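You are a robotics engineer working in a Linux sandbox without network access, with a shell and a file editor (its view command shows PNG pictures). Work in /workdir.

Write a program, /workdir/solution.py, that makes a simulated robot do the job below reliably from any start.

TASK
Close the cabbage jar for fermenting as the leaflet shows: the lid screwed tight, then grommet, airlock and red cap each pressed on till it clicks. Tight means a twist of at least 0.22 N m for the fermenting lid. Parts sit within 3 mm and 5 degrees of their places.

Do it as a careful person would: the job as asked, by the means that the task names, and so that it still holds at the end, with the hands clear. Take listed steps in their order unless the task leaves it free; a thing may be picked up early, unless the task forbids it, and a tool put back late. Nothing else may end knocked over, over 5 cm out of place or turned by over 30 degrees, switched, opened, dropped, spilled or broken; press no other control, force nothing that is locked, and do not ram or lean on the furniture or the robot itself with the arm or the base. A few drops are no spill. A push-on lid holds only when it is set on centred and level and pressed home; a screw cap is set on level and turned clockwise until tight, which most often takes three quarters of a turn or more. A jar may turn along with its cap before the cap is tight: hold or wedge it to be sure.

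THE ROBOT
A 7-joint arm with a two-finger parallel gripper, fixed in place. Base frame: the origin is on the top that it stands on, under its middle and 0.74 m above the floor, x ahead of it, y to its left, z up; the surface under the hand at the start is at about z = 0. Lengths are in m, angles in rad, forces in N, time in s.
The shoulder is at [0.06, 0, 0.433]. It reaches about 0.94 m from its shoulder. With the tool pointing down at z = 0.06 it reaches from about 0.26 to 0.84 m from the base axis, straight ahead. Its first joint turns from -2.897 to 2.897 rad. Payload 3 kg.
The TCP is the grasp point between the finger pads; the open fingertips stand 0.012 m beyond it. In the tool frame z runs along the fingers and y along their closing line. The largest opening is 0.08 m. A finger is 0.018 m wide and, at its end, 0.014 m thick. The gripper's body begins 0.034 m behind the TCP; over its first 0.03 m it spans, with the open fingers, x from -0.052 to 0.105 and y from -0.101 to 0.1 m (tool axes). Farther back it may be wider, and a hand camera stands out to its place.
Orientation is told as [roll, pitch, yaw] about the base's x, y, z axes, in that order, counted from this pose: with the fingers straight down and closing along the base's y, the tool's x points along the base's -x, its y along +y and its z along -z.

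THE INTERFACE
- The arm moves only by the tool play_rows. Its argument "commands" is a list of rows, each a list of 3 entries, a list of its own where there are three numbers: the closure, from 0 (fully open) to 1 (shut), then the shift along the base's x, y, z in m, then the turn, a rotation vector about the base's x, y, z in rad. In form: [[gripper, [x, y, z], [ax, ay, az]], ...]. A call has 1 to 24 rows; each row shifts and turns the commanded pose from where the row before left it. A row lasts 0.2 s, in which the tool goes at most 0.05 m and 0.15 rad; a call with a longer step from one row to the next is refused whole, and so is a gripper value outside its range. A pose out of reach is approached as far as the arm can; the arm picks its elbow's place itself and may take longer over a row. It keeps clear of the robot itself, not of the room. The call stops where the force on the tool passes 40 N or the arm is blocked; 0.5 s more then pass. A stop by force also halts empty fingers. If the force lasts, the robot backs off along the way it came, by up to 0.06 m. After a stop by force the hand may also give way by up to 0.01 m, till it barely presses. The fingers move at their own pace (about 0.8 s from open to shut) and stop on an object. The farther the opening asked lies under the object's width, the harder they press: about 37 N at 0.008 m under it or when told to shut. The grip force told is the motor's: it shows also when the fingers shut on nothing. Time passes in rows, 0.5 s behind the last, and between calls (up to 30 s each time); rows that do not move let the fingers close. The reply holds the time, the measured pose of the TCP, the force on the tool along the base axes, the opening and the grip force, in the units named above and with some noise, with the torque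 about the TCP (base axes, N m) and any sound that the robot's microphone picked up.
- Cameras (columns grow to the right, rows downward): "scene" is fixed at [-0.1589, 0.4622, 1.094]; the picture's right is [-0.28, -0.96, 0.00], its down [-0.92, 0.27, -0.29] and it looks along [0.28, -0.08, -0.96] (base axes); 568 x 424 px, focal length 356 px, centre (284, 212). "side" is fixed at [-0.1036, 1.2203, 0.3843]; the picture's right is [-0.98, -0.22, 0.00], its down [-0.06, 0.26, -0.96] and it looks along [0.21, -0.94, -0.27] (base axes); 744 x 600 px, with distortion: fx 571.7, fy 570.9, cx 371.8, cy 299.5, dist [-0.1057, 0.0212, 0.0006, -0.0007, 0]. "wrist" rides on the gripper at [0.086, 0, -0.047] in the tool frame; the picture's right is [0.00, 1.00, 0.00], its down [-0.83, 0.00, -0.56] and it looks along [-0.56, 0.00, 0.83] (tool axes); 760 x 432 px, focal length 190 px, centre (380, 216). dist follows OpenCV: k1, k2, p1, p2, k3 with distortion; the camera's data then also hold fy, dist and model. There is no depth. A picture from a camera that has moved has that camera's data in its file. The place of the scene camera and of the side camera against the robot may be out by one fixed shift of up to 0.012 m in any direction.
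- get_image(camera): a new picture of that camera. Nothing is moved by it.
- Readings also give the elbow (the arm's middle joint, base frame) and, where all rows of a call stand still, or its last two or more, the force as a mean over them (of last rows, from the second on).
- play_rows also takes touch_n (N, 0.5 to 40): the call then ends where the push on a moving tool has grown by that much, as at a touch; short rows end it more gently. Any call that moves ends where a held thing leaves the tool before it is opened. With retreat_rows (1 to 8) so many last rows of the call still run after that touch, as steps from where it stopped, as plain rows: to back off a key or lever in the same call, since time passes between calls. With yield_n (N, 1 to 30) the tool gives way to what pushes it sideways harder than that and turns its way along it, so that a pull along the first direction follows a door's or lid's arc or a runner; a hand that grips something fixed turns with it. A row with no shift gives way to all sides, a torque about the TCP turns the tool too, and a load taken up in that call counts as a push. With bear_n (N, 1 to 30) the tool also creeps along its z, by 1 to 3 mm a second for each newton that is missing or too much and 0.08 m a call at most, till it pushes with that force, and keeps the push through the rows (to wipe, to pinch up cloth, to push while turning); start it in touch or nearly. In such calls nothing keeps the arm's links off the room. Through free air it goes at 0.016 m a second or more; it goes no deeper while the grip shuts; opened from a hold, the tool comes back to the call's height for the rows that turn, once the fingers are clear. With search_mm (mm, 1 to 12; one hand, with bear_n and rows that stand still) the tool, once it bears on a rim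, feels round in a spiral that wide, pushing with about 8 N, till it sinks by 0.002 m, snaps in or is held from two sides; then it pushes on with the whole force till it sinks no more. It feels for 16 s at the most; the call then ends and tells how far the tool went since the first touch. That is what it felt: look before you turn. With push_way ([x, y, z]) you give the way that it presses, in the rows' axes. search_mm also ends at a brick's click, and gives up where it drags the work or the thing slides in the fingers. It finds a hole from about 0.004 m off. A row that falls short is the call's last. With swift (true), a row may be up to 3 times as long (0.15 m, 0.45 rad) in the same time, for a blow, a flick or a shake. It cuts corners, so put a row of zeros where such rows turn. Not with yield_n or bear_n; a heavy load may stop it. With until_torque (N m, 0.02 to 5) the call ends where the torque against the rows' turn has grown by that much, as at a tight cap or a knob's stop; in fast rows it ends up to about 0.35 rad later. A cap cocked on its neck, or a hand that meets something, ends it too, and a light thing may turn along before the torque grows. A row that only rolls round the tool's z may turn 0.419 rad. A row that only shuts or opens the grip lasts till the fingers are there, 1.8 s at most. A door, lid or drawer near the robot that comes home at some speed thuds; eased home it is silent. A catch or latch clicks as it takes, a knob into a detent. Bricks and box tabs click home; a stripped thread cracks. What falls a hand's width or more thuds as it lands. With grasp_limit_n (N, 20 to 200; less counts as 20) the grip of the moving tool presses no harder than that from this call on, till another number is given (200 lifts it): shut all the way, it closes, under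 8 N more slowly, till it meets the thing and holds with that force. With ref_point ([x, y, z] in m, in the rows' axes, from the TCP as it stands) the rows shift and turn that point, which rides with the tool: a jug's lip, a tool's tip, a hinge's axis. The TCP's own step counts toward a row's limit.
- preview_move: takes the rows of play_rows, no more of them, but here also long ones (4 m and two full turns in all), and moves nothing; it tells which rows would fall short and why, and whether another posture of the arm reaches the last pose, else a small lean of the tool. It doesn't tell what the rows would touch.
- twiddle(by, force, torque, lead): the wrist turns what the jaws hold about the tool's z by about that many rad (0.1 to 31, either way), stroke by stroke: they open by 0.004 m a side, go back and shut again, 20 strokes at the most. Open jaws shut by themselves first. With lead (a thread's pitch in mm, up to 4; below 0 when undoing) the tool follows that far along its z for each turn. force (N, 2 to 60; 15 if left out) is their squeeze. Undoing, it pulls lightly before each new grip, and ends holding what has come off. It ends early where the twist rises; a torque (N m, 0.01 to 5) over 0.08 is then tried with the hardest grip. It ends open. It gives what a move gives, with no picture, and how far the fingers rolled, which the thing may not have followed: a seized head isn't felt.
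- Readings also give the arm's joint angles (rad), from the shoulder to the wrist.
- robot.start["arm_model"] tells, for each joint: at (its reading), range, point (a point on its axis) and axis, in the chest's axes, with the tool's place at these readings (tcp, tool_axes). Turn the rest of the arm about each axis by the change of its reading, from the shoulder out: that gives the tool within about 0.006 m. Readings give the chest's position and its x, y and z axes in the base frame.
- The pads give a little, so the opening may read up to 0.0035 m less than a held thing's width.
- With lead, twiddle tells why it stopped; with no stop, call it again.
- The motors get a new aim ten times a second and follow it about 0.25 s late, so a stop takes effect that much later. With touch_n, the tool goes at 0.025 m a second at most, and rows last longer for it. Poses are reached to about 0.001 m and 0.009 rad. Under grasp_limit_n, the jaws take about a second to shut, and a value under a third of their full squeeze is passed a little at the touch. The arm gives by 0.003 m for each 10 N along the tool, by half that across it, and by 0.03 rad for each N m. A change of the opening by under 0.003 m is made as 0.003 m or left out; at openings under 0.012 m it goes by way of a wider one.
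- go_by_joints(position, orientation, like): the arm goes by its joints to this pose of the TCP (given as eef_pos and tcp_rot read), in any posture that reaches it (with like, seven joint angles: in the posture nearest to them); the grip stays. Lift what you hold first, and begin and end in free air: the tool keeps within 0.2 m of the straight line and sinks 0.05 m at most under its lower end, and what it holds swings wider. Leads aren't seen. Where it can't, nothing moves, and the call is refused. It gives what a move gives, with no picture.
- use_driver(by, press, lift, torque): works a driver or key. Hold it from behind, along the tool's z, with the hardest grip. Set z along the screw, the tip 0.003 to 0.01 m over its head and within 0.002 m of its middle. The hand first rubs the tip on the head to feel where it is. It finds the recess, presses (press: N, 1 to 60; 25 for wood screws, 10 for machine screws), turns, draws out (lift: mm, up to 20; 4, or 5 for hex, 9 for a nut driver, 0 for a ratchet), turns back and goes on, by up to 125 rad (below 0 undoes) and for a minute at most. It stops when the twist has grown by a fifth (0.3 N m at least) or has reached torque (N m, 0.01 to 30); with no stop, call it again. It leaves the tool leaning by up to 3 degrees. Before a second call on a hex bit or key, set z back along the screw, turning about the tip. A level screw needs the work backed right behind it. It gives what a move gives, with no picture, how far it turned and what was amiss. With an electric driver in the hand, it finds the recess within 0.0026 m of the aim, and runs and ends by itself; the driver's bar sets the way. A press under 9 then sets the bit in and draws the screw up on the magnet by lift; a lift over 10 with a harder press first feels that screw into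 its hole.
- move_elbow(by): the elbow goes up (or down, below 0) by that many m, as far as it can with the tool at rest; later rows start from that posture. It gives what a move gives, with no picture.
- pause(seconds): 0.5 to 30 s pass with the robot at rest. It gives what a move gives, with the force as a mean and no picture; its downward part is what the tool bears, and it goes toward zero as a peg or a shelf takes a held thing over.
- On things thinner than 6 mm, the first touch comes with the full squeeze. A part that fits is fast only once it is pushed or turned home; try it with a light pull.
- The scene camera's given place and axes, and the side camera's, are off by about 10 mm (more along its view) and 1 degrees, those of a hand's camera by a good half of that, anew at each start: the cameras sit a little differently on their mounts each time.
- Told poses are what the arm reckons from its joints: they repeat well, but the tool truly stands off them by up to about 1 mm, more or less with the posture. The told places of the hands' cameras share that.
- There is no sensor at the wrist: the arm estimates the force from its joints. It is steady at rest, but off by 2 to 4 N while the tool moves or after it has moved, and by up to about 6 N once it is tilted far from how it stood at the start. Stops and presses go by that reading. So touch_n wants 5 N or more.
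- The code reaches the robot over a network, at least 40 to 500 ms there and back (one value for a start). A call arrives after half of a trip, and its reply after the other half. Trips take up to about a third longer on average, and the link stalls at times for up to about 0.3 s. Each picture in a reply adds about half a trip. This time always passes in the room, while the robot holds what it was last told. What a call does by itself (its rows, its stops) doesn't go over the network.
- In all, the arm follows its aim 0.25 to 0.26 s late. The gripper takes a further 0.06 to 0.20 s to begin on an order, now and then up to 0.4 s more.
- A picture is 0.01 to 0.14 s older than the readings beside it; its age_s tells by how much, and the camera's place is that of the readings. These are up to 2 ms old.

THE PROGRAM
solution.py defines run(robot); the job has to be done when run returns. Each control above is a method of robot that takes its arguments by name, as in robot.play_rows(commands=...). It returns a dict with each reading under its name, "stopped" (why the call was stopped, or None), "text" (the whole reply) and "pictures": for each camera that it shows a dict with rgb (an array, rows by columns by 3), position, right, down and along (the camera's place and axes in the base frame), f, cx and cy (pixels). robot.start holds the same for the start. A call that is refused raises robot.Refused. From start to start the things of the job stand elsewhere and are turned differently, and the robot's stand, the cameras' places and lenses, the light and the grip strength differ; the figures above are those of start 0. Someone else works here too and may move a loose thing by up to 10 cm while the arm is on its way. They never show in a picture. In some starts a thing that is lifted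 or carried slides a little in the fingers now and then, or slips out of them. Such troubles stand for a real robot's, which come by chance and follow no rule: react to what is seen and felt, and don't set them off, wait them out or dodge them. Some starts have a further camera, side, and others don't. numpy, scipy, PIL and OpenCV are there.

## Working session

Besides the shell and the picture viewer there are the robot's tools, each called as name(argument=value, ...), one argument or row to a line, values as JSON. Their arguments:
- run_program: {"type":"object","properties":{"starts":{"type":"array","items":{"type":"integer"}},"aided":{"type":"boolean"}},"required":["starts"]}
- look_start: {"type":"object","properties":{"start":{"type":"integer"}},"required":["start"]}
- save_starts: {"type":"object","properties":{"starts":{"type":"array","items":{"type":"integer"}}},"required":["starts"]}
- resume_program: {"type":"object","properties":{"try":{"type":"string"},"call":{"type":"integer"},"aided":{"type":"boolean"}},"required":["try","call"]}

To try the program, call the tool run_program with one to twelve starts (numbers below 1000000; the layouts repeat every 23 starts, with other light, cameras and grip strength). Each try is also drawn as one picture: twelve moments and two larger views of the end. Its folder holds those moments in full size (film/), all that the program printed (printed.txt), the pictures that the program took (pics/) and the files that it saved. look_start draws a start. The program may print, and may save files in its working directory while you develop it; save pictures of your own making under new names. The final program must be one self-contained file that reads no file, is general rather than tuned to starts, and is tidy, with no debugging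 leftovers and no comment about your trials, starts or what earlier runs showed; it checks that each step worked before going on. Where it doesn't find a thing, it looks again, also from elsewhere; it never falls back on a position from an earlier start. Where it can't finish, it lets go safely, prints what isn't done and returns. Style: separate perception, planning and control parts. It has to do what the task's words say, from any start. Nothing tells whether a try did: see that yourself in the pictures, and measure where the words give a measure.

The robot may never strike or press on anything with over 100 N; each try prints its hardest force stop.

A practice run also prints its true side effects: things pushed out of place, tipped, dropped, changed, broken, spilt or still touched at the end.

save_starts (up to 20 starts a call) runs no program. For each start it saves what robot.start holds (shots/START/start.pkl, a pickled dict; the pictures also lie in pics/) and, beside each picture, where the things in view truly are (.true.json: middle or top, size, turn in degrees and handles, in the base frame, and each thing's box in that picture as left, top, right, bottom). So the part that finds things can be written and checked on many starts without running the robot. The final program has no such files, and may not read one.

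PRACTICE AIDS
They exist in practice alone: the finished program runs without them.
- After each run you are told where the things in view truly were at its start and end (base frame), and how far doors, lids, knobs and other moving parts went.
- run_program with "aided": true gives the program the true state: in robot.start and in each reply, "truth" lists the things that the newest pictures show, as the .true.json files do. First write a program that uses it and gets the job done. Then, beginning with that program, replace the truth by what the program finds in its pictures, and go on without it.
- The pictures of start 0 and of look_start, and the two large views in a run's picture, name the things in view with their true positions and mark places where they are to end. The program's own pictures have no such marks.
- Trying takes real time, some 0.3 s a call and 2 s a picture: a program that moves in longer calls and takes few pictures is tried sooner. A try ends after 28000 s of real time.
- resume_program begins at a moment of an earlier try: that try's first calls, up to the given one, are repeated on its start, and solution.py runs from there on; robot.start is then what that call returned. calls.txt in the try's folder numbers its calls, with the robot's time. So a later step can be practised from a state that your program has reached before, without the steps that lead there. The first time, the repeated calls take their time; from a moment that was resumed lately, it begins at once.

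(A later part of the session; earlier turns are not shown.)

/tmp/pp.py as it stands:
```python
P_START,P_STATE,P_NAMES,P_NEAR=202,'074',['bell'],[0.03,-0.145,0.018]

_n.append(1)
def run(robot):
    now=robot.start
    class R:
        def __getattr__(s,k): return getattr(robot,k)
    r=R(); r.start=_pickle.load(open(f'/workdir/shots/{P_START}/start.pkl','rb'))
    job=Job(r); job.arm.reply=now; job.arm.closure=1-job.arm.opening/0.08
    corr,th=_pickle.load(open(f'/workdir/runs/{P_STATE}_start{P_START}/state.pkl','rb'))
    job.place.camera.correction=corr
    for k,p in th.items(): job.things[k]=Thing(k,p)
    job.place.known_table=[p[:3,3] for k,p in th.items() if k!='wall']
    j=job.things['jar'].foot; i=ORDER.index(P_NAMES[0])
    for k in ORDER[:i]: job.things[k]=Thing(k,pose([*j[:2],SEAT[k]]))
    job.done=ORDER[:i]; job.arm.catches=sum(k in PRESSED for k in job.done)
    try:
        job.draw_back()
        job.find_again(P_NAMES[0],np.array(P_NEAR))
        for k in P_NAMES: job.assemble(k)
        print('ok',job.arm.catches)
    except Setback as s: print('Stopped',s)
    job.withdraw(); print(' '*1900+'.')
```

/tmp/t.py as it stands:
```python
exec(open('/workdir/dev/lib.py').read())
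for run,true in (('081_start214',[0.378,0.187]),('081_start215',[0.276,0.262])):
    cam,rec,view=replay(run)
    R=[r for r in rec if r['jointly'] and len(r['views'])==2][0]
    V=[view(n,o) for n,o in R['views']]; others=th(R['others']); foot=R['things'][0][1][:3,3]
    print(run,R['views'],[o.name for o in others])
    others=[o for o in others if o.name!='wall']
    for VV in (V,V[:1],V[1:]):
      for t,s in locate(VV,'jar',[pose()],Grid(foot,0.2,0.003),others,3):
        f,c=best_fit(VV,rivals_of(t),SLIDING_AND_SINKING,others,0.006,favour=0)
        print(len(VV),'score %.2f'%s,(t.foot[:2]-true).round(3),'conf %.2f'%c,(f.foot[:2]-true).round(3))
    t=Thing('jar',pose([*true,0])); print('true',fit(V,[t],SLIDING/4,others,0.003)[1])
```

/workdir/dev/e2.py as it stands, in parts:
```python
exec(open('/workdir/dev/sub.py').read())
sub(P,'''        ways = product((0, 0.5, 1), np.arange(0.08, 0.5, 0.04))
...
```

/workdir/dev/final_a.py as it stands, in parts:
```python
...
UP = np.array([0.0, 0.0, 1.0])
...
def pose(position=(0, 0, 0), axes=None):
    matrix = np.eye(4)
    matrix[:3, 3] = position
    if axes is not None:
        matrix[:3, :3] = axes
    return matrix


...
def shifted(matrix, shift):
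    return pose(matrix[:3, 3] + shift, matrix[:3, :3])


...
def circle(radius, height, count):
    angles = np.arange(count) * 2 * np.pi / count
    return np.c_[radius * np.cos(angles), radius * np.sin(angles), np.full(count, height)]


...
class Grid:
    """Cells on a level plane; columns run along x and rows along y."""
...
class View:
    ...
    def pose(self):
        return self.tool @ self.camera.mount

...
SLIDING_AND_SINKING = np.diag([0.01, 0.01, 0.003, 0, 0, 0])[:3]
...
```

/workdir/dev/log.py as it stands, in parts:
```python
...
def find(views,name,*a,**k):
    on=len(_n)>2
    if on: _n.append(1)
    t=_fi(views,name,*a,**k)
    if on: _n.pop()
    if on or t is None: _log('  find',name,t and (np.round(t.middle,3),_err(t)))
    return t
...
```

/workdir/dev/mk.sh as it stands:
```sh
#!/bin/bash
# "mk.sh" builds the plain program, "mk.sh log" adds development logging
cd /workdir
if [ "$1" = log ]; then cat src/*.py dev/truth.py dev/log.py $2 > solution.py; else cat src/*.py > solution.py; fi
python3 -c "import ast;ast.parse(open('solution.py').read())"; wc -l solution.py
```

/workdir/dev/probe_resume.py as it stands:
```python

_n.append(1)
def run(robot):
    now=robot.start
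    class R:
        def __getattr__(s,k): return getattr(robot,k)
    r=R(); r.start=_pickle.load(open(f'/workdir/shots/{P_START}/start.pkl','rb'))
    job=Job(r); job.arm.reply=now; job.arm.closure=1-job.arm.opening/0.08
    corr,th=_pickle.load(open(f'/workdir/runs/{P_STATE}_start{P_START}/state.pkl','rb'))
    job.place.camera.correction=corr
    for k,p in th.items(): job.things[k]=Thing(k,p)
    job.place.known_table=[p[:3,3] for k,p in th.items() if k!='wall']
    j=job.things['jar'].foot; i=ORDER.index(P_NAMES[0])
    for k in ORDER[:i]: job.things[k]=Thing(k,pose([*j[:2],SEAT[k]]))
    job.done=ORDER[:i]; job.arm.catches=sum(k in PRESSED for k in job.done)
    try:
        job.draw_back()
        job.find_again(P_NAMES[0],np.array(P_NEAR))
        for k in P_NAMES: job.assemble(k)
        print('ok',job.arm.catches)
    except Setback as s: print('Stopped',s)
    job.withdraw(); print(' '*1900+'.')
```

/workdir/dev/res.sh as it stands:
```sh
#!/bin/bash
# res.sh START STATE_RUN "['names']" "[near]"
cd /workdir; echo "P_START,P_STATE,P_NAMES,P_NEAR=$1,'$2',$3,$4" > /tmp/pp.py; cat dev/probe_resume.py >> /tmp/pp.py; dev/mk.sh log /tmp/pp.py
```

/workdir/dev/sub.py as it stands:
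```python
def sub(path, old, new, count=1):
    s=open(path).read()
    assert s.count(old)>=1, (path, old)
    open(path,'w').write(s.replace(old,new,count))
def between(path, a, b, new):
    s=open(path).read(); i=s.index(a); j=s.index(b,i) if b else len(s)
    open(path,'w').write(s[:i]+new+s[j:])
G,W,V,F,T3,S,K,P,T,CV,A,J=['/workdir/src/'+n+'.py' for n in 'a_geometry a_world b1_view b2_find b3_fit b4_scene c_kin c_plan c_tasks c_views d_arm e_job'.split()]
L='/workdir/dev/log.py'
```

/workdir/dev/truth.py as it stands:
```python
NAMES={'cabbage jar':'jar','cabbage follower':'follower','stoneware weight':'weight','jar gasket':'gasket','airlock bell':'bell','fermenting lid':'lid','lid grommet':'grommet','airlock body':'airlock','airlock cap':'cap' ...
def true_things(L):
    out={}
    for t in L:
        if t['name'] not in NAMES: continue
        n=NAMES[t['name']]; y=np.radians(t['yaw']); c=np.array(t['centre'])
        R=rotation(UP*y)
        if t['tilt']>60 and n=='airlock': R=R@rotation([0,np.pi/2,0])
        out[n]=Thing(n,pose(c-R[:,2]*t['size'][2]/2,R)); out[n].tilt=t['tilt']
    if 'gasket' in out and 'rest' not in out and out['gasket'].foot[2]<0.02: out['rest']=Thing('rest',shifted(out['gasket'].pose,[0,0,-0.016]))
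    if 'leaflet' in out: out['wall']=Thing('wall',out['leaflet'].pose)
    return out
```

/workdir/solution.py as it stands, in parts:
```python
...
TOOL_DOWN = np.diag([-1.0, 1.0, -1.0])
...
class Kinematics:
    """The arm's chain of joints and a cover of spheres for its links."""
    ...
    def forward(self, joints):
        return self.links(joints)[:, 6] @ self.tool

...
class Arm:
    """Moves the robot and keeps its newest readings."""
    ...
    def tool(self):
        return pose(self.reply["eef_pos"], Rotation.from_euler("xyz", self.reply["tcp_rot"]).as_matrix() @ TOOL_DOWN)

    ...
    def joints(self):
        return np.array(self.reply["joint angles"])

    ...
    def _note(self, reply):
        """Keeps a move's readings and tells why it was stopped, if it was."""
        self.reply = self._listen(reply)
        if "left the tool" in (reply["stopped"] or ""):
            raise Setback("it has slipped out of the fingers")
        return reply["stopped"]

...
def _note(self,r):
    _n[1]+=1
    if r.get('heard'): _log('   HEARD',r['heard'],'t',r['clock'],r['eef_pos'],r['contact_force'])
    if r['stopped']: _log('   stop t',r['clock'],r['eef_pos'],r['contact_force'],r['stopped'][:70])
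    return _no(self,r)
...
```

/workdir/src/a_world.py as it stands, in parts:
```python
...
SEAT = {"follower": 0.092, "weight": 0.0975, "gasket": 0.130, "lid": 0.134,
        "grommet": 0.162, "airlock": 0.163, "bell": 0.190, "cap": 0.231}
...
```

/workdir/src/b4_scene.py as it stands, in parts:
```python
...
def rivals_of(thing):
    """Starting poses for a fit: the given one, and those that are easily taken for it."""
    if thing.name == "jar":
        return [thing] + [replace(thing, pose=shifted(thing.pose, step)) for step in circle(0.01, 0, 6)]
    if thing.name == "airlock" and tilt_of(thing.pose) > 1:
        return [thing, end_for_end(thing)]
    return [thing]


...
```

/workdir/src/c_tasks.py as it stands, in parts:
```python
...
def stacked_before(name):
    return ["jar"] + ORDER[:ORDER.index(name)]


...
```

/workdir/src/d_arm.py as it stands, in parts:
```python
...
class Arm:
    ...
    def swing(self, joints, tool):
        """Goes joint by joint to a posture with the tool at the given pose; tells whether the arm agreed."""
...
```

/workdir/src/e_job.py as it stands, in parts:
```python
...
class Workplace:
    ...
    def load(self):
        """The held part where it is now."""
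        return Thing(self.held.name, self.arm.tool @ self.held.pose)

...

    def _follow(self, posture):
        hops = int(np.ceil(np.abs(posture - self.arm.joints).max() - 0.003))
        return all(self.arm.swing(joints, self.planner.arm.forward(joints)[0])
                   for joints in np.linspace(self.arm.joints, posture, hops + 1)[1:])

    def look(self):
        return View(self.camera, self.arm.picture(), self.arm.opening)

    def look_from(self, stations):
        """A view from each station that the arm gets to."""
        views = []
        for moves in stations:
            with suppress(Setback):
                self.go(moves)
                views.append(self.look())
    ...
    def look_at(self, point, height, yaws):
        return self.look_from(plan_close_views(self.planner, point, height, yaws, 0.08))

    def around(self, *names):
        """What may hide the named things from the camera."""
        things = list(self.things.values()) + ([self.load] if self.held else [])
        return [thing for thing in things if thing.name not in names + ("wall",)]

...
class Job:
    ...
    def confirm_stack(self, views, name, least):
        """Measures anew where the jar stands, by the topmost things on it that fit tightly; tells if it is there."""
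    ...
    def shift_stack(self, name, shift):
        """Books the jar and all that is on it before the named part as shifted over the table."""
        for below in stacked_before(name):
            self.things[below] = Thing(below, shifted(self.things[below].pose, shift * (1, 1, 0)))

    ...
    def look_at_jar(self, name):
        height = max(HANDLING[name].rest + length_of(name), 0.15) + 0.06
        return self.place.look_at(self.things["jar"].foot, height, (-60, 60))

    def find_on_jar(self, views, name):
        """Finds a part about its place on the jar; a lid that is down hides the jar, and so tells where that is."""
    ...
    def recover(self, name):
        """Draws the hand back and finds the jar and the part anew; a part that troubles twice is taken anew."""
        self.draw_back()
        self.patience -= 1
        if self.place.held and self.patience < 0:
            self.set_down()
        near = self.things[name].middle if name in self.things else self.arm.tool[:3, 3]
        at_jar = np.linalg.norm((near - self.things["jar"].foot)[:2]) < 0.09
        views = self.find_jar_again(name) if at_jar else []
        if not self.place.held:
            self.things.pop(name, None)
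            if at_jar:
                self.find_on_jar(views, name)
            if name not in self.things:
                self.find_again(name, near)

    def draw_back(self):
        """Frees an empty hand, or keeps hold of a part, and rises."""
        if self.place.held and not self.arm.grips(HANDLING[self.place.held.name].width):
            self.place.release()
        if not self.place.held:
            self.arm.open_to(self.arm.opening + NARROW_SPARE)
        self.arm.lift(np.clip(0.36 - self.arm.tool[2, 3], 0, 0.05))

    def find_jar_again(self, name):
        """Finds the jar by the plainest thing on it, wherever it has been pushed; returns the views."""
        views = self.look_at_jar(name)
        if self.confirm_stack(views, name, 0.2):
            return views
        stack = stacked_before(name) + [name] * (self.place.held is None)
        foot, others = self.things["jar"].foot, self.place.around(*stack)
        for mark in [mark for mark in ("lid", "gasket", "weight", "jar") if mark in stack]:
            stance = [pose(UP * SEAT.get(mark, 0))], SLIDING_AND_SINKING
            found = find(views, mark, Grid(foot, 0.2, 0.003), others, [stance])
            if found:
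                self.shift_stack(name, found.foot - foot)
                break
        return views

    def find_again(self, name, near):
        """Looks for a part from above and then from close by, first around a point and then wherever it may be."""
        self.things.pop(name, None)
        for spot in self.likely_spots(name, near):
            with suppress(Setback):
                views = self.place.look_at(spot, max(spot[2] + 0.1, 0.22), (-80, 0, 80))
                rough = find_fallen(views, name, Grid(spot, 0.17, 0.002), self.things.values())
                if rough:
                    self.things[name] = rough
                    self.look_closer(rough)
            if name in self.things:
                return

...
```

```bash
cd /workdir; python3 - <<'EOF'
import pickle
for run in ('081_start214','081_start215'):
    lens,tm,corr,rec=pickle.load(open(f'/workdir/runs/{run}/fits.pkl','rb'))
    last=None
    for r in rec:
        j=r['truth'].get('jar'); j=j and j['centre']
        if j!=last: print(run,r['views'][-1][0],j); last=j
EOF
awk '/^take grommet/{f=1} f' runs/081_start216/printed.txt | cut -c1-170 | head -40; grep -B8 -A10 "HEARD pop" runs/081_start223/printed.txt | cut -c1-200
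```

```text
081_start214 12 [0.378, 0.187, 0.075]
081_start215 12 [0.276, 0.262, 0.075]
take grommet t 448.2 [ 0.4478 -0.1426  0.2007]
  pic 46 fit grommet 1 conf 0.87 moved [0.3 0.3 0. ] err [ 0.2 -0.7 -0.1] tilt 0/0 w 0.0370
   ASIDE [-0.011  0.028  0.   ]
set_down t 479.2 [ 0.3291 -0.1056  0.0935]
   REFUSED [ 0.92 -0.55 -1.13  2.9   1.94 -0.38 -2.42] [ 0.02 -0.15 -0.56  2.57  0.97  0.32 -2.78]
   REFUSED [ 1.7  -0.7  -1.88  2.22  2.12 -0.57 -2.83] [ 0.86 -0.27 -1.26  2.21  1.37 -0.15 -3.  ]
   RRT [[0.36, -0.36, 0.09]]
   REFUSED [ 1.7  -0.7  -1.88  2.22  2.12 -0.57 -2.83] [ 0.84 -0.27 -1.25  2.2   1.41 -0.14 -2.93]
   REFUSED [ 1.7  -0.7  -1.88  2.22  2.12 -0.57 -2.83] [ 0.86 -0.27 -1.26  2.21  1.37 -0.15 -3.  ]
   REFUSED [ 1.7  -0.7  -1.88  2.22  2.12 -0.57 -2.83] [ 0.84 -0.27 -1.25  2.2   1.41 -0.14 -2.93]
   RRT [[0.36, -0.36, 0.09]]
   REFUSED [ 1.7  -0.7  -1.88  2.22  2.12 -0.57 -2.83] [ 0.86 -0.27 -1.26  2.21  1.37 -0.15 -3.  ]
grommet: the arm finds no way there
recover grommet t 487.1 [ 0.4971 -0.1717  0.2398]
set_down t 490.4 [ 0.4982 -0.1714  0.2903]
   REFUSED [ 1.71 -0.52 -1.94  2.12  2.56 -0.57 -3.22] [ 0.85 -0.15 -1.3   2.14  1.71 -0.14 -3.2 ]
   REFUSED [ 1.71 -0.52 -1.94  2.12  2.56 -0.57 -3.22] [ 0.87 -0.15 -1.31  2.14  1.66 -0.15 -3.26]
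   RRT [[0.36, -0.36, 0.09]]
   REFUSED [ 1.71 -0.52 -1.94  2.12  2.56 -0.57 -3.22] [ 0.85 -0.15 -1.3   2.14  1.71 -0.14 -3.2 ]
   REFUSED [ 1.71 -0.52 -1.94  2.12  2.56 -0.57 -3.22] [ 0.87 -0.15 -1.31  2.14  1.66 -0.15 -3.26]
   REFUSED [ 1.71 -0.52 -1.94  2.12  2.56 -0.57 -3.22] [ 0.85 -0.15 -1.3   2.14  1.71 -0.14 -3.2 ]
   RRT [[0.36, -0.36, 0.09]]
   REFUSED [ 1.71 -0.52 -1.94  2.12  2.56 -0.57 -3.22] [ 0.87 -0.15 -1.31  2.14  1.66 -0.15 -3.26]
grommet: the arm finds no way there
recover grommet t 490.4 [ 0.4982 -0.1714  0.2903]
set_down t 494.5 [ 0.4975 -0.171   0.3114]
   REFUSED [ 1.77 -0.39 -2.08  2.08  2.85 -0.57 -3.48] [ 0.89 -0.06 -1.38  2.11  1.9  -0.14 -3.37]
   REFUSED [ 1.77 -0.39 -2.08  2.08  2.85 -0.57 -3.48] [ 0.91 -0.06 -1.4   2.12  1.85 -0.15 -3.44]
   RRT [[0.36, -0.36, 0.09]]
   REFUSED [ 1.77 -0.39 -2.08  2.08  2.85 -0.57 -3.48] [ 0.89 -0.06 -1.38  2.11  1.9  -0.14 -3.37]
   REFUSED [ 1.77 -0.39 -2.08  2.08  2.85 -0.57 -3.48] [ 0.91 -0.06 -1.4   2.12  1.85 -0.15 -3.44]
   REFUSED [ 1.77 -0.39 -2.08  2.08  2.85 -0.57 -3.48] [ 0.89 -0.06 -1.38  2.11  1.9  -0.14 -3.37]
   RRT [[0.36, -0.36, 0.09]]
   REFUSED [ 1.77 -0.39 -2.08  2.08  2.85 -0.57 -3.48] [ 0.91 -0.06 -1.4   2.12  1.85 -0.15 -3.44]
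grommet: the arm finds no way there
recover grommet t 494.5 [ 0.4975 -0.171   0.3114]
set_down t 498.0 [ 0.4962 -0.171   0.3182]
   REFUSED [ 1.73 -0.38 -2.04  2.09  2.86 -0.57 -3.5 ] [ 0.86 -0.05 -1.36  2.12  1.91 -0.14 -3.38]
   REFUSED [ 1.73 -0.38 -2.04  2.09  2.86 -0.57 -3.5 ] [ 0.89 -0.05 -1.38  2.12  1.86 -0.15 -3.45]
   RRT [[0.36, -0.36, 0.09]]
take cap t 893.1 [ 0.342  -0.1942  0.2844]
  pic 72 fit cap 1 conf 0.90 moved [0.7 0.6 0. ] err [ 0.2 -0.1  0. ] tilt 0/0 w 0.0621
  pic 73 fit cap 1 conf 0.56 moved [ 1.1 -0.7  0. ] err [ 1.3 -0.9 -0. ] tilt 0/0 w 0.0411
set_on_jar cap t 916.1 [ 0.4876 -0.5376  0.0862]
  pic 74 fit cap 1 conf 0.84 moved [ 0.9 -1.   1.6] err [-0.3 -1.6  1.8] tilt 0/0 w 0.0411
  pic 74 stack airlock conf [0.8] moved [-0.4 -0.2  0. ] err [-1.7 -0.6  1. ] tilt 0/0
  pic 75 fit cap 1 conf 0.86 moved [ 0.3 -0.   0.1] err [-0.3 -1.1  1.8] tilt 0/0 w 0.0411
  pic 75 stack airlock conf [0.76] moved [0.1 0.4 0. ] err [-1.6 -0.2  1. ] tilt 0/0
   HEARD pop t 937.8 [0.3421, -0.1942, 0.2495] [1.4, -0.1, 0.1]
let_go t 937.8 [ 0.3421 -0.1942  0.2495]
   HEARD snap t 938.9 [0.342, -0.1941, 0.2493] [1.3, 0.1, 0.2]
inspect cap t 940.9 [ 0.3416 -0.194   0.2766]
  pic 77 fit cap 1 conf 0.77 moved [ 1.2  0.6 -0. ] err [-0.4  0.5  1. ] tilt 4/0 w 0.0798
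press_home cap t 958.0 [ 0.3417 -0.1938  0.3048]
   HEARD snap t 974.0 [0.3417, -0.1945, 0.2573] [1.1, 0.8, 3.3]
   stop t 974.0 [0.3417, -0.1945, 0.2573] [1.1, 0.8, 3.3] stopped in row 6: the force on the tool changed by as much as was aske
The jar is closed.
withdraw t 976.2 [ 0.3415 -0.1943  0.2876]
pics 77 calls 468
```

```bash
cd /workdir; grep -E " 4(7[5-9]|8[0-9]|90)\.[0-9] s" runs/081_start216/calls.txt | cut -c1-200; grep -h REFUSED runs/0[5-8]*_start*/printed.txt | awk '!s[$0]++' | grep -v "^   REFUSED \[ 1\.[0-9]" | cut -c1-120 | head -40; python3 -c "
import pickle;m=pickle.load(open('/workdir/shots/202/start.pkl','rb'))['arm_model'];print(m['range'])"
```

```text
287 476.6 s play_rows
288 479.2 s play_rows
289 482.8 s go_by_joints
290 484.9 s go_by_joints
291 487.1 s go_by_joints
292 490.4 s play_rows
   REFUSED [-0.8   0.47 -0.31  2.8  -0.88 -0.17 -3.17] [-0.28 -0.15 -0.77  2.98 -0.41  0.29 -3.62]
   REFUSED [-0.37  0.44  0.28  2.83  0.82 -0.16  1.69] [-0.97 -0.17  0.84  3.    0.45  0.29  2.05]
   REFUSED [ 0.46 -0.37 -0.94  2.88 -0.82  0.58 -2.19] [ 0.83 -0.51 -1.43  2.93 -1.09  0.58 -2.88]
   REFUSED [ 0.18  0.1  -0.04  2.66  0.09  0.38 -0.12] [0.15 0.46 0.15 2.88 0.21 0.66 0.03]
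   REFUSED [ 0.42  0.12 -0.39  2.85  0.26  0.26  0.15] [0.12 0.42 0.19 2.94 0.21 0.55 0.04]
   REFUSED [-0.01  0.21 -0.22  2.88  0.03  0.46  0.36] [-0.71  0.67  0.64  2.85 -0.63  0.78  0.63]
   REFUSED [-0.2   0.32  0.    2.65 -0.07  0.78  0.62] [-0.68  0.61  0.61  2.91 -0.65  0.66  0.64]
   REFUSED [-0.22 -0.03 -0.11  2.51 -0.18  1.13  0.9 ] [-0.68  0.61  0.61  2.91 -0.65  0.66  0.64]
   REFUSED [-0.51  0.22  0.01  2.8  -0.32  0.83  0.84] [-0.68  0.61  0.61  2.91 -0.65  0.66  0.64]
   REFUSED [ 0.3   0.25  0.06  2.92 -0.28  0.42 -0.29] [0.1  0.43 0.2  2.95 0.21 0.55 0.05]
   REFUSED [ 0.47  0.22 -0.29  2.93  0.01  0.3   0.  ] [0.1  0.43 0.2  2.95 0.21 0.55 0.05]
   REFUSED [ 0.3   0.03 -0.72  2.93  0.28  0.26  0.17] [0.1  0.43 0.2  2.95 0.21 0.55 0.05]
   REFUSED [ 0.34  0.26 -0.34  2.94  0.3   0.34  0.25] [0.1  0.43 0.2  2.95 0.21 0.55 0.05]
   REFUSED [ 0.16  0.24 -0.32  2.94  0.39  0.43  0.21] [0.1  0.43 0.2  2.95 0.21 0.55 0.05]
   REFUSED [ 0.28  0.25  0.08  2.92 -0.29  0.42 -0.28] [0.11 0.42 0.19 2.94 0.21 0.55 0.05]
   REFUSED [ 0.48  0.22 -0.29  2.93  0.    0.3   0.01] [0.11 0.42 0.19 2.94 0.21 0.55 0.05]
   REFUSED [ 0.29  0.03 -0.71  2.93  0.25  0.26  0.18] [0.11 0.42 0.19 2.94 0.21 0.55 0.05]
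   REFUSED [ 0.35  0.26 -0.35  2.95  0.32  0.34  0.24] [0.11 0.42 0.19 2.94 0.21 0.55 0.05]
   REFUSED [ 0.16  0.24 -0.31  2.94  0.37  0.43  0.22] [0.11 0.42 0.19 2.94 0.21 0.55 0.05]
   REFUSED [-0.41  0.47 -0.34  2.83 -0.84 -0.21 -3.2 ] [-0.13 -0.36 -0.58  3.01 -0.43  0.47 -3.6 ]
   REFUSED [-0.78  0.47 -0.33  2.81 -0.88 -0.18 -3.18] [-0.46 -0.35 -0.6   2.99 -0.44  0.48 -3.6 ]
   REFUSED [ 0.3   0.46  0.3   2.81  0.86 -0.18  1.65] [-0.03 -0.52  0.57  2.97  0.45  0.67  2.03]
   REFUSED [-0.78 -0.37  0.56  2.92 -1.16  0.42 -0.6 ] [-1.25 -0.62  1.22  3.02 -1.86  0.3  -0.16]
   REFUSED [ 0.92 -0.55 -1.13  2.9   1.94 -0.38 -2.42] [ 0.02 -0.15 -0.56  2.57  0.97  0.32 -2.78]
   REFUSED [ 0.22  0.36  0.13  2.83  0.88 -0.06  1.64] [-0.37 -0.33  0.65  2.97  0.44  0.48  2.03]
   REFUSED [-0.43  0.47 -0.33  2.82 -0.86 -0.19 -3.19] [-0.13 -0.36 -0.57  3.   -0.43  0.48 -3.6 ]
   REFUSED [-0.82  0.47 -0.3   2.8  -0.87 -0.17 -3.19] [-0.49 -0.51 -0.55  2.97 -0.43  0.66 -3.6 ]
[[-2.86234, 2.86234], [-1.72788, 1.72788], [-2.86234, 2.86234], [0.10472, 3.03687], [-2.86234, 2.86234], [-0.57596, 3.12414], [-3.64774, 2.07694]]
```

save_starts(
  starts=[214,215,216],
)

```text
shots/214: start.pkl, pics/000_scene.true.json, pics/000_wrist.true.json, pics/000_side.true.json
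shots/215: start.pkl, pics/000_scene.true.json, pics/000_wrist.true.json, pics/000_side.true.json
shots/216: start.pkl, pics/000_scene.true.json, pics/000_wrist.true.json, pics/000_side.true.json
```

```bash
cd /workdir; cat > /tmp/probe.py <<'EOF'
def run(robot):
    arm=Arm(robot); kin=Kinematics(pickle.load(open('/workdir/shots/216/start.pkl','rb')))
    print(arm.tool.round(3), arm.joints.round(2))
    def go(j,like=True):
        j=np.array(j); T=kin.forward(j)[0]
        a=Rotation.from_matrix(T[:3,:3]@TOOL_DOWN).as_euler('xyz').tolist()
        try:
            arm._note(robot.go_by_joints(position=T[:3,3].tolist(),orientation=a,**({'like':j.tolist()} if like else {})))
            print('OK',j.round(2),T[:3,3].round(3),'->',arm.joints.round(2),arm.tool[:3,3].round(3)); return True
        except robot.Refused as e: print('REF',j.round(2),T[:3,3].round(3),e); return False
    q=arm.joints; g=np.array([0.86,-0.27,-1.26,2.21,1.37,-0.15,-3.0])
    print('path',[kin.forward(j)[0][:3,3].round(3).tolist() for j in np.linspace(q,g,6)])
    go(g)
    for k in (0.5,0.25,0.1):
        if go(q+k*(g-q)): break
    go(g)
    print(' '*1900+'.')
import pickle
EOF
cat src/*.py dev/truth.py /tmp/probe.py > solution.py
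```

```text
(no output)
```

resume_program(
  try="081_start216",
  call=291,
  aided=true,
)

```text
start 216: the program ran to its end; ended at 489 s after 3 calls; force stops 0; side effects: kraut grommet is still touched; picture: runs/083_start216/film.png
truly, at the start (base frame, m): cabbage jar middle [0.448, -0.143, 0.075], turned -178.0 degrees; cabbage follower middle [0.659, -0.248, 0.023], turned -5.0 degrees; stoneware weight middle [0.742, -0.03, 0.014], turned 111.0 degrees; jar gasket middle [0.662, -0.468, 0.018], turned 167.0 degrees; airlock bell middle [0.269, -0.041, 0.018], turned 128.0 degrees; fermenting lid middle [0.221, -0.392, 0.019], turned 2.0 degrees; lid grommet middle [0.342, -0.132, 0.009], turned 178.0 degrees; airlock body middle [0.267, -0.187, 0.045], turned -42.0 degrees; airlock cap middle [0.023, -0.348, 0.006], turned 163.0 degrees; airlock block middle [0.275, -0.218, 0.012], turned -171.0 degrees
truly, at the end (base frame, m): cabbage jar middle [0.447, -0.143, 0.075], turned 180.0 degrees; cabbage follower middle [0.447, -0.144, 0.115], turned 169.0 degrees; stoneware weight middle [0.447, -0.144, 0.111], turned 159.0 degrees; jar gasket middle [0.448, -0.142, 0.132], turned 127.0 degrees; airlock bell middle [0.269, -0.041, 0.018], turned 128.0 degrees; fermenting lid middle [0.447, -0.143, 0.153], turned -150.0 degrees; lid grommet middle [0.556, -0.308, 0.38], turned -168.0 degrees; airlock body middle [0.267, -0.187, 0.045], turned -42.0 degrees; airlock cap middle [0.023, -0.348, 0.006], turned 163.0 degrees; gasket rest middle [0.662, -0.468, 0.008], turned 167.0 degrees
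02 -0.94   0.24 ]
 [ 0.     0.     0.     1.   ]] [ 1.7  -0.7  -1.88  2.22  2.11 -0.57 -2.82]
path [[0.498, -0.171, 0.24], [0.526, -0.232, 0.298], [0.543, -0.282, 0.361], [0.552, -0.32, 0.421], [0.558, -0.344, 0.473], [0.563, -0.357, 0.509]]
REF [ 0.86 -0.27 -1.26  2.21  1.37 -0.15 -3.  ] [ 0.563 -0.357  0.509] it found no way there; nothing moved
OK [ 1.28 -0.49 -1.57  2.21  1.74 -0.36 -2.91] [ 0.548 -0.303  0.392] -> [ 1.29 -0.47 -1.58  2.2   1.8  -0.35 -2.96] [ 0.548 -0.303  0.392]
REF [ 0.86 -0.27 -1.26  2.21  1.37 -0.15 -3.  ] [ 0.563 -0.357  0.509] it found no way there; nothing moved
                                                                                                                                                                                                                                                                                                                                                                                                                                                                                                                                                                                                                                                                                                                                                                                                                                                                                                                                                                                                                                                                                                                                                                                                                                                                                                                                                                                                                                                                                                                                                                                                                                                                                                                                                                                                                                                                          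                                                                                                  .
```

```bash
cd /workdir; cut -c1-500 $(ls -d runs/0*_start216 | tail -1)/printed.txt | head -20
```

```text
[[-0.927 -0.171  0.335  0.498]
 [-0.16   0.985  0.06  -0.171]
 [-0.34   0.002 -0.94   0.24 ]
 [ 0.     0.     0.     1.   ]] [ 1.7  -0.7  -1.88  2.22  2.11 -0.57 -2.82]
path [[0.498, -0.171, 0.24], [0.526, -0.232, 0.298], [0.543, -0.282, 0.361], [0.552, -0.32, 0.421], [0.558, -0.344, 0.473], [0.563, -0.357, 0.509]]
REF [ 0.86 -0.27 -1.26  2.21  1.37 -0.15 -3.  ] [ 0.563 -0.357  0.509] it found no way there; nothing moved
OK [ 1.28 -0.49 -1.57  2.21  1.74 -0.36 -2.91] [ 0.548 -0.303  0.392] -> [ 1.29 -0.47 -1.58  2.2   1.8  -0.35 -2.96] [ 0.548 -0.303  0.392]
REF [ 0.86 -0.27 -1.26  2.21  1.37 -0.15 -3.  ] [ 0.563 -0.357  0.509] it found no way there; nothing moved
                                                                                                                                                                                                                                                                                                                                                                                                                                                                                                                    
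```

```bash
cd /workdir; cat > /tmp/ed.py <<'EOF'
exec(open('/workdir/dev/sub.py').read())
between(J,'    def _follow(self, posture):','    def look(self):','''    def _follow(self, posture):
        """Goes straight to a posture in hops of about a radian; one that is refused is made longer or shorter."""
        start, done = self.arm.joints, 0
        hops = np.ceil(np.abs(posture - start).max() - 0.003)
        while done < hops:
            for done in np.minimum(done + np.array([1, 1.35, 0.5, 1.7]), hops):
                joints = start + (posture - start) * done / hops
                if self.arm.swing(joints, self.planner.arm.forward(joints)[0]):
                    break
            else:
                return False
        return True

''')
sub(S,'''        return [thing] + [replace(thing, pose=shifted(thing.pose, step)) for step in circle(0.01, 0, 6)]
''','''        steps = np.vstack([circle(0.011 * ring, 0, 6 * ring) for ring in (1, 2, 3)])
        return [thing] + [replace(thing, pose=shifted(thing.pose, step)) for step in steps]
''')
between(J,'''        near = self.things[name].middle if name in self.things else self.arm.tool[:3, 3]
''','    def draw_back(self):','''        near = self.things[name].middle if name in self.things else self.arm.tool[:3, 3]
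        at_jar = np.linalg.norm((near - self.things["jar"].foot)[:2]) < 0.09
        views = self.look_at_jar(name)
        if not self.confirm_stack(views, name, 0.2) and not self.find_jar_again(name, views):
            self.rigour = 1.0
        if not self.place.held:
            self.things.pop(name, None)
            if at_jar:
                self.find_on_jar(views, name)
            if name not in self.things:
                self.find_again(name, near)

''')
between(J,'    def find_jar_again(self, name):','    def find_again(self, name, near):','''    def find_jar_again(self, name, views):
        """Looks for a jar that has been moved by the plainest thing on it, also from higher up; tells if it is found."""
        stack = stacked_before(name) + [name] * (self.place.held is None)
        foot, others = self.things["jar"].foot, self.place.around(*stack)
        for yaws in ((), (-100, -30, 30, 100)):
            views = self.place.look_at(foot, 0.36, yaws) if yaws else views
            for mark in [mark for mark in ("lid", "gasket", "weight", "jar") if mark in stack]:
                stance = [pose(UP * SEAT.get(mark, 0))], SLIDING_AND_SINKING
                found = find(views, mark, Grid(foot, 0.2, 0.003), others, [stance])
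                if found:
                    self.shift_stack(name, found.foot - foot)
                    return True
        return False

''')
EOF
python3 /tmp/ed.py; sed -n '/def recover/,/def find_again/p' src/e_job.py; sed -i 's/for VV in (V,V\[:1\],V\[1:\])/for VV in (V,V[:1])/' /tmp/t.py; time python3 /tmp/t.py
```

```text
    def recover(self, name):
        """Draws the hand back and finds the jar and the part anew; a part that troubles twice is taken anew."""
        self.draw_back()
        self.patience -= 1
        if self.place.held and self.patience < 0:
            self.set_down()
        near = self.things[name].middle if name in self.things else self.arm.tool[:3, 3]
        at_jar = np.linalg.norm((near - self.things["jar"].foot)[:2]) < 0.09
        views = self.look_at_jar(name)
        if not self.confirm_stack(views, name, 0.2) and not self.find_jar_again(name, views):
            self.rigour = 1.0
        if not self.place.held:
            self.things.pop(name, None)
            if at_jar:
                self.find_on_jar(views, name)
            if name not in self.things:
                self.find_again(name, near)

    def draw_back(self):
        """Frees an empty hand, or keeps hold of a part, and rises."""
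        if self.place.held and not self.arm.grips(HANDLING[self.place.held.name].width):
            self.place.release()
        if not self.place.held:
            self.arm.open_to(self.arm.opening + NARROW_SPARE)
        self.arm.lift(np.clip(0.36 - self.arm.tool[2, 3], 0, 0.05))

    def find_jar_again(self, name, views):
        """Looks for a jar that has been moved by the plainest thing on it, also from higher up; tells if it is found."""
        stack = stacked_before(name) + [name] * (self.place.held is None)
        foot, others = self.things["jar"].foot, self.place.around(*stack)
        for yaws in ((), (-100, -30, 30, 100)):
            views = self.place.look_at(foot, 0.36, yaws) if yaws else views
            for mark in [mark for mark in ("lid", "gasket", "weight", "jar") if mark in stack]:
                stance = [pose(UP * SEAT.get(mark, 0))], SLIDING_AND_SINKING
                found = find(views, mark, Grid(foot, 0.2, 0.003), others, [stance])
                if found:
                    self.shift_stack(name, found.foot - foot)
                    return True
        return False

    def find_again(self, name, near):
081_start214 [(24, 0.0154), (25, 0.0154)] ['leaflet', 'lid', 'cap', 'bell', 'gasket', 'rest', 'block', 'weight', 'airlock', 'grommet', 'follower']
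2 score 0.45 [-0.02   0.012] conf 0.42 [0.001 0.   ]
2 score 0.18 [0.028 0.066] conf 0.16 [0.011 0.037]
2 score 0.11 [-0.065 -0.045] conf 0.11 [-0.097 -0.056]
1 score 0.44 [-0.026  0.003] conf 0.42 [0.001 0.001]
1 score 0.23 [0.01  0.066] conf 0.15 [-0.016  0.044]
1 score 0.11 [-0.056 -0.063] conf 0.12 [-0.071 -0.092]
true [0.41490817]
081_start215 [(38, 0.0151), (39, 0.0151)] ['leaflet', 'lid', 'cap', 'bell', 'gasket', 'rest', 'block', 'weight', 'airlock', 'grommet', 'follower']
2 score 0.38 [-0.015  0.024] conf 0.34 [-0.     0.001]
2 score 0.15 [-0.06  -0.033] conf 0.09 [-0.064  0.001]
2 score 0.11 [0.042 0.069] conf 0.15 [0.065 0.068]
1 score 0.40 [-0.012  0.024] conf 0.37 [-0.     0.001]
1 score 0.16 [-0.06 -0.03] conf 0.09 [-0.025 -0.017]
1 score 0.11 [0.042 0.072] conf 0.14 [0.077 0.073]
true [0.31824768]
real	1m40.162s
user	1m39.760s
sys	0m0.129s
```

```bash
cd /workdir; cat > /tmp/ed.py <<'EOF'
exec(open('/workdir/dev/sub.py').read())
sub(J,"if not self.confirm_stack(views, name, 0.2) and not","if not self.confirm_stack(views, name, 0.3) and not")
sub(J,'''        """Looks for a jar that has been moved by the plainest thing on it, also from higher up; tells if it is found."""''','''        """Looks for a moved jar by the plainest thing on it, if need be from higher up; tells if it is found."""''')
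EOF
python3 /tmp/ed.py; grep -E " 44[0-9]\.[0-9] s" runs/081_start216/calls.txt; dev/res.sh 216 081 "['grommet']" "[0.342,-0.132,0.009]"; sed -i 's/^        job.find_again(P_NAMES\[0\],np.array(P_NEAR))/        pass/' solution.py
```

```text
264 444.1 s twiddle
265 445.6 s play_rows
266 446.4 s play_rows
267 448.2 s play_rows
2216 solution.py
```

resume_program(
  try="081_start216",
  call=267,
  aided=true,
)

```text
start 216: the program ran to its end; ended at 649 s after 139 calls; force stops 0; side effects: none; picture: runs/084_start216/film.png
truly, at the start (base frame, m): cabbage jar middle [0.448, -0.143, 0.075], turned -178.0 degrees; cabbage follower middle [0.659, -0.248, 0.023], turned -5.0 degrees; stoneware weight middle [0.742, -0.03, 0.014], turned 111.0 degrees; jar gasket middle [0.662, -0.468, 0.018], turned 167.0 degrees; airlock bell middle [0.269, -0.041, 0.018], turned 128.0 degrees; fermenting lid middle [0.221, -0.392, 0.019], turned 2.0 degrees; lid grommet middle [0.342, -0.132, 0.009], turned 178.0 degrees; airlock body middle [0.267, -0.187, 0.045], turned -42.0 degrees; airlock cap middle [0.023, -0.348, 0.006], turned 163.0 degrees; airlock block middle [0.275, -0.218, 0.012], turned -171.0 degrees
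truly, at the end (base frame, m): cabbage jar middle [0.447, -0.143, 0.075], turned 180.0 degrees; cabbage follower middle [0.447, -0.144, 0.115], turned 169.0 degrees; stoneware weight middle [0.447, -0.144, 0.111], turned 159.0 degrees; jar gasket middle [0.448, -0.142, 0.132], turned 127.0 degrees; airlock bell middle [0.269, -0.041, 0.018], turned 128.0 degrees; fermenting lid middle [0.447, -0.143, 0.153], turned -150.0 degrees; lid grommet middle [0.447, -0.143, 0.171], turned 157.0 degrees; airlock body middle [0.267, -0.187, 0.045], turned -42.0 degrees; airlock cap middle [0.023, -0.348, 0.006], turned 163.0 degrees; airlock block middle [0.275, -0.218, 0.012], turned -171.0 degrees
met 1 conf 0.82 moved [ 0.3  0.  -1.1] err [ 0.1 -0.6 -1.2] tilt 1/0 w 0.0798
press_home grommet t 607.6 [ 0.4472 -0.1437  0.2409]
   stop t 618.8 [0.4474, -0.1436, 0.1934] [-2.0, 1.2, 4.0] stopped in row 7: the force on the tool changed by as much as was aske
   HEARD snap t 634.1 [0.4472, -0.1436, 0.1922] [-1.9, 0.3, 19.4]
   press 0.0(-2,+0,2) 0.0(-2,+1,4) 0.1(-1,+0,6) 0.1(-1,+0,6) 0.1(-2,+0,9) 0.1(-2,+0,11) 0.2(-3,+0,14) 0.2(-3,+0,14) 0.2(-1,+2,16) 0.3(-2,+0,19) 0.3(-3,+0,21) 0.3(-3,+0,21) 1.2(-2,-0,20) 1.2(-3,+1,12) 0.2(-1,+0,1) catches 1
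ok 1
withdraw t 638.3 [ 0.4468 -0.1435  0.223 ]
                                                                                                                                                                                                                                                                                                                                                                                                                                                                                                                                                                                                                                                                                                                                                                                                                                                                                                                                                                                                                                                                                                                                                                                                                                                                                                                                                                                                                                                                                                                                                                                                                                                                                                                                                                                                                                                                                                                                                                            .
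```

```bash
cd /workdir; cut -c1-200 $(ls -d runs/0*_start216 | tail -1)/printed.txt | head -40; dev/mk.sh log
```

```text
take grommet t 451.8 [ 0.4476 -0.1425  0.251 ]
  pic 1 fit grommet 1 conf 0.85 moved [ 0.4 -0.   0. ] err [ 0.3 -0.9 -0.1] tilt 0/0 w 0.0370
   ASIDE [-0.011  0.028  0.   ]
set_down t 477.5 [ 0.3291 -0.1058  0.0942]
   RRT [[0.27, -0.1, 0.14], [0.45, -0.19, 0.33], [0.36, -0.36, 0.09]]
   REFUSED [-0.07 -0.05 -0.17  2.45  2.41 -0.31 -3.38] [-0.34  0.16 -0.11  2.36  1.61  0.03 -3.3 ]
   REFUSED [-0.07 -0.05 -0.17  2.45  2.41 -0.31 -3.38] [-0.43  0.24 -0.09  2.33  1.32  0.15 -3.27]
   REFUSED [-0.17  0.06 -0.18  2.4   2.04 -0.14 -3.37] [-0.47  0.27 -0.08  2.32  1.2   0.2  -3.26]
   REFUSED [-0.17  0.06 -0.18  2.4   2.04 -0.14 -3.37] [-0.57  0.35 -0.06  2.29  0.92  0.32 -3.23]
let_go t 498.4 [ 0.3612 -0.3609  0.0218]
find_again grommet t 502.9 [ 0.3612 -0.3609  0.0915]
  pic 6 fallen grommet (array([ 0.359, -0.36 ,  0.009]), 'err [-0.5  0.1 -0.1] tilt 0/0')
  pic 9 fallen grommet (array([ 0.36 , -0.36 ,  0.008]), 'err [-0.1  0.  -1.1] tilt 1/0')
take grommet t 543.5 [ 0.3597 -0.3602  0.0714]
  pic 10 fit grommet 1 conf 0.77 moved [ 0.1  0.8 -0. ] err [-0.   0.8 -1.1] tilt 0/0 w 0.0450
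  pic 11 fit grommet 1 conf 0.71 moved [ 0.7 -0.   0. ] err [ 0.6  0.8 -1.1] tilt 0/0 w 0.0187
set_on_jar grommet t 571.3 [ 0.3603 -0.3586  0.0904]
  pic 12 fit grommet 1 conf 0.79 moved [-1.  -0.3  1.1] err [-2.1 -0.5 -0.4] tilt 1/0 w 0.0187
  pic 12 stack lid conf [0.62] moved [-1.1  0.1  0. ] err [-0.4 -0.8 -0.4] tilt 0/0
  pic 13 fit grommet 1 conf 0.77 moved [-0.5 -0.3  0.3] err [-2.5 -0.4 -0. ] tilt 1/0 w 0.0226
  pic 13 stack lid conf [0.62] moved [0.2 0.2 0. ] err [-0.2 -0.7 -0.4] tilt 0/0
   stop t 589.6 [0.4488, -0.1428, 0.1913] [-2.2, 1.1, 1.5] stopped in row 4: the force on the tool changed by as much as was aske
   bear {'bear_n': 7, 'push_way': [0, 0, -1]} [0.4485, -0.1431, 0.1909] [-4.7, 1.5, 6.0]
   stop t 594.4 [0.4467, -0.1427, 0.184] [-1.0, 1.9, 1.4] stopped in row 5: it sank and bears again, or is held from two sides; 
   bear {'bear_n': 7, 'push_way': [0, 0, -1], 'search_mm': 4} [0.4467, -0.1427, 0.184] [-1.0, 1.9, 1.4]
let_go t 594.4 [ 0.4467 -0.1427  0.184 ]
inspect grommet t 597.7 [ 0.4463 -0.1427  0.2146]
  pic 15 fit grommet 1 conf 0.82 moved [ 0.3  0.  -1.1] err [ 0.1 -0.6 -1.2] tilt 1/0 w 0.0798
press_home grommet t 607.6 [ 0.4472 -0.1437  0.2409]
   stop t 618.8 [0.4474, -0.1436, 0.1934] [-2.0, 1.2, 4.0] stopped in row 7: the force on the tool changed by as much as was aske
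   HEARD snap t 634.1 [0.4472, -0.1436, 0.1922] [-1.9, 0.3, 19.4]
   press 0.0(-2,+0,2) 0.0(-2,+1,4) 0.1(-1,+0,6) 0.1(-1,+0,6) 0.1(-2,+0,9) 0.1(-2,+0,11) 0.2(-3,+0,14) 0.2(-3,+0,14) 0.2(-1,+2,16) 0.3(-2,+0,19) 0.3(-3,+0,21) 0.3(-3,+0,21) 1.2(-2,-0,20) 1.2(-3,+1,12) 
ok 1
withdraw t 638.3 [ 0.4468 -0.1435  0.223 ]
                                                                                                                                                                                                        
2193 solution.py
```

run_program(
  starts=[214,215],
  aided=true,
)

```text
start 214: the program ran to its end; ended at 1017 s after 564 calls; force stops 0; side effects: none; picture: runs/085_start214/film.png
truly, at the start (base frame, m): cabbage jar middle [0.425, 0.15, 0.075], turned -111.0 degrees; cabbage follower middle [0.224, 0.053, 0.023], turned 171.0 degrees; stoneware weight middle [0.029, 0.403, 0.014], turned -121.0 degrees; jar gasket middle [0.3, 0.406, 0.018], turned -29.0 degrees; airlock bell middle [0.442, -0.204, 0.018], turned -126.0 degrees; fermenting lid middle [0.575, 0.022, 0.019], turned -35.0 degrees; lid grommet middle [0.356, -0.083, 0.009], turned 0.0 degrees; airlock body middle [0.709, -0.207, 0.018], turned 122.0 degrees; airlock cap middle [0.665, -0.086, 0.006], turned -140.0 degrees; airlock block middle [0.474, -0.106, 0.012], turned -45.0 degrees; sauerkraut leaflet middle [0.818, 0.057, 0.133], turned -44.0 degrees
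truly, at the end (base frame, m): cabbage jar middle [0.425, 0.149, 0.075], turned -113.0 degrees; cabbage follower middle [0.427, 0.15, 0.115], turned -74.0 degrees; stoneware weight middle [0.428, 0.151, 0.111], turned 3.0 degrees; jar gasket middle [0.426, 0.149, 0.132], turned 20.0 degrees; airlock bell middle [0.425, 0.152, 0.208], turned -16.0 degrees; fermenting lid middle [0.425, 0.149, 0.153], turned -75.0 degrees; lid grommet middle [0.425, 0.15, 0.171], turned -156.0 degrees; airlock body middle [0.425, 0.15, 0.201], turned 40.0 degrees; airlock cap middle [0.425, 0.149, 0.238], turned 67.0 degrees; airlock block middle [0.474, -0.106, 0.012], turned -45.0 degrees
force on the tool changed by as much as was ask
   HEARD snap t 966.5 [0.4251, 0.1499, 0.2641] [0.2, 0.0, -0.3]
let_go t 973.2 [0.4254 0.151  0.2505]
inspect cap t 976.5 [0.4249 0.151  0.2786]
  pic 78 fit cap 1 conf 0.83 moved [ 0.5  0.6 -0.2] err [0.8 1.2 0.8] tilt 2/0 w 0.0800
press_home cap t 994.1 [0.4251 0.1496 0.3053]
   HEARD snap t 1006.4 [0.4257, 0.15, 0.2567] [-0.5, -0.6, 2.7]
   stop t 1006.4 [0.4257, 0.15, 0.2567] [-0.5, -0.6, 2.7] stopped in row 8: the force on the tool changed by as much as was aske
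The jar is closed.
withdraw t 1008.4 [0.4249 0.1498 0.2868]
pics 78 calls 486
                                                                                                                                                                                                                                                                                                                                                                                                                                                                                                                                                                                                                                                                                                                                                                                                                                                                                                                                                                                                                                                                                                                                                                                                                                                                                                                                                                                                                                                                                                                                                                                                                                                                                                                                                                                                                                                                                                                                                                            .

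start 215: the program ran to its end; ended at 918 s after 475 calls; force stops 0; side effects: none; picture: runs/085_start215/film.png
truly, at the start (base frame, m): cabbage jar middle [0.312, 0.211, 0.075], turned -96.0 degrees; cabbage follower middle [0.111, 0.304, 0.023], turned -75.0 degrees; stoneware weight middle [0.266, 0.59, 0.014], turned -105.0 degrees; jar gasket middle [0.424, 0.464, 0.018], turned -84.0 degrees; airlock bell middle [0.281, -0.156, 0.018], turned 53.0 degrees; fermenting lid middle [0.377, 0.035, 0.019], turned -95.0 degrees; lid grommet middle [0.22, -0.211, 0.009], turned -138.0 degrees; airlock body middle [0.452, 0.205, 0.018], turned -119.0 degrees; airlock cap middle [0.434, -0.127, 0.006], turned -17.0 degrees; airlock block middle [0.26, -0.01, 0.012], turned -90.0 degrees; sauerkraut leaflet middle [0.65, -0.129, 0.133], turned -96.0 degrees; gasket rest middle [0.424, 0.464, 0.008], turned -84.0 degrees
truly, at the end (base frame, m): cabbage jar middle [0.309, 0.208, 0.075], turned -113.0 degrees; stoneware weight middle [0.309, 0.209, 0.111], turned -152.0 degrees; jar gasket middle [0.309, 0.208, 0.132], turned -118.0 degrees; airlock bell middle [0.309, 0.209, 0.208], turned 134.0 degrees; fermenting lid middle [0.309, 0.208, 0.153], turned 107.0 degrees; lid grommet middle [0.309, 0.208, 0.171], turned -46.0 degrees; airlock body middle [0.309, 0.208, 0.201], turned 27.0 degrees; airlock cap middle [0.308, 0.208, 0.239], turned 43.0 degrees; airlock block middle [0.26, -0.01, 0.012], turned -90.0 degrees
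.6 -0. ] tilt 0/0 w 0.0413
  pic 66 stack airlock conf [0.82] moved [0.1 0.  0. ] err [-0.3  0.8  1. ] tilt 0/0
let_go t 864.2 [0.3091 0.2089 0.2515]
inspect cap t 867.6 [0.3087 0.2083 0.2788]
  pic 68 fit cap 1 conf 0.82 moved [-0.6  0.  -0.7] err [ 0.2  0.8 -0.7] tilt 2/0 w 0.0799
press_home cap t 887.4 [0.3083 0.2089 0.3046]
   HEARD snap t 905.1 [0.3097, 0.209, 0.2569] [-0.7, 0.8, 2.6]
   stop t 905.1 [0.3097, 0.209, 0.2569] [-0.7, 0.8, 2.6] stopped in row 8: the force on the tool changed by as much as was aske
The jar is closed.
withdraw t 907.4 [0.3094 0.2086 0.287 ]
pics 68 calls 407
                                                                                                                                                                                                                                                                                                                                                                                                                                                                                                                                                                                                                                                                                                                                                                                                                                                                                                                                                                                                                                                                                                                                                                                                                                                                                                                                                                                                                                                                                                                                                                                                                                                                                                                                                                                                                                                                          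                                                                                                  .
```

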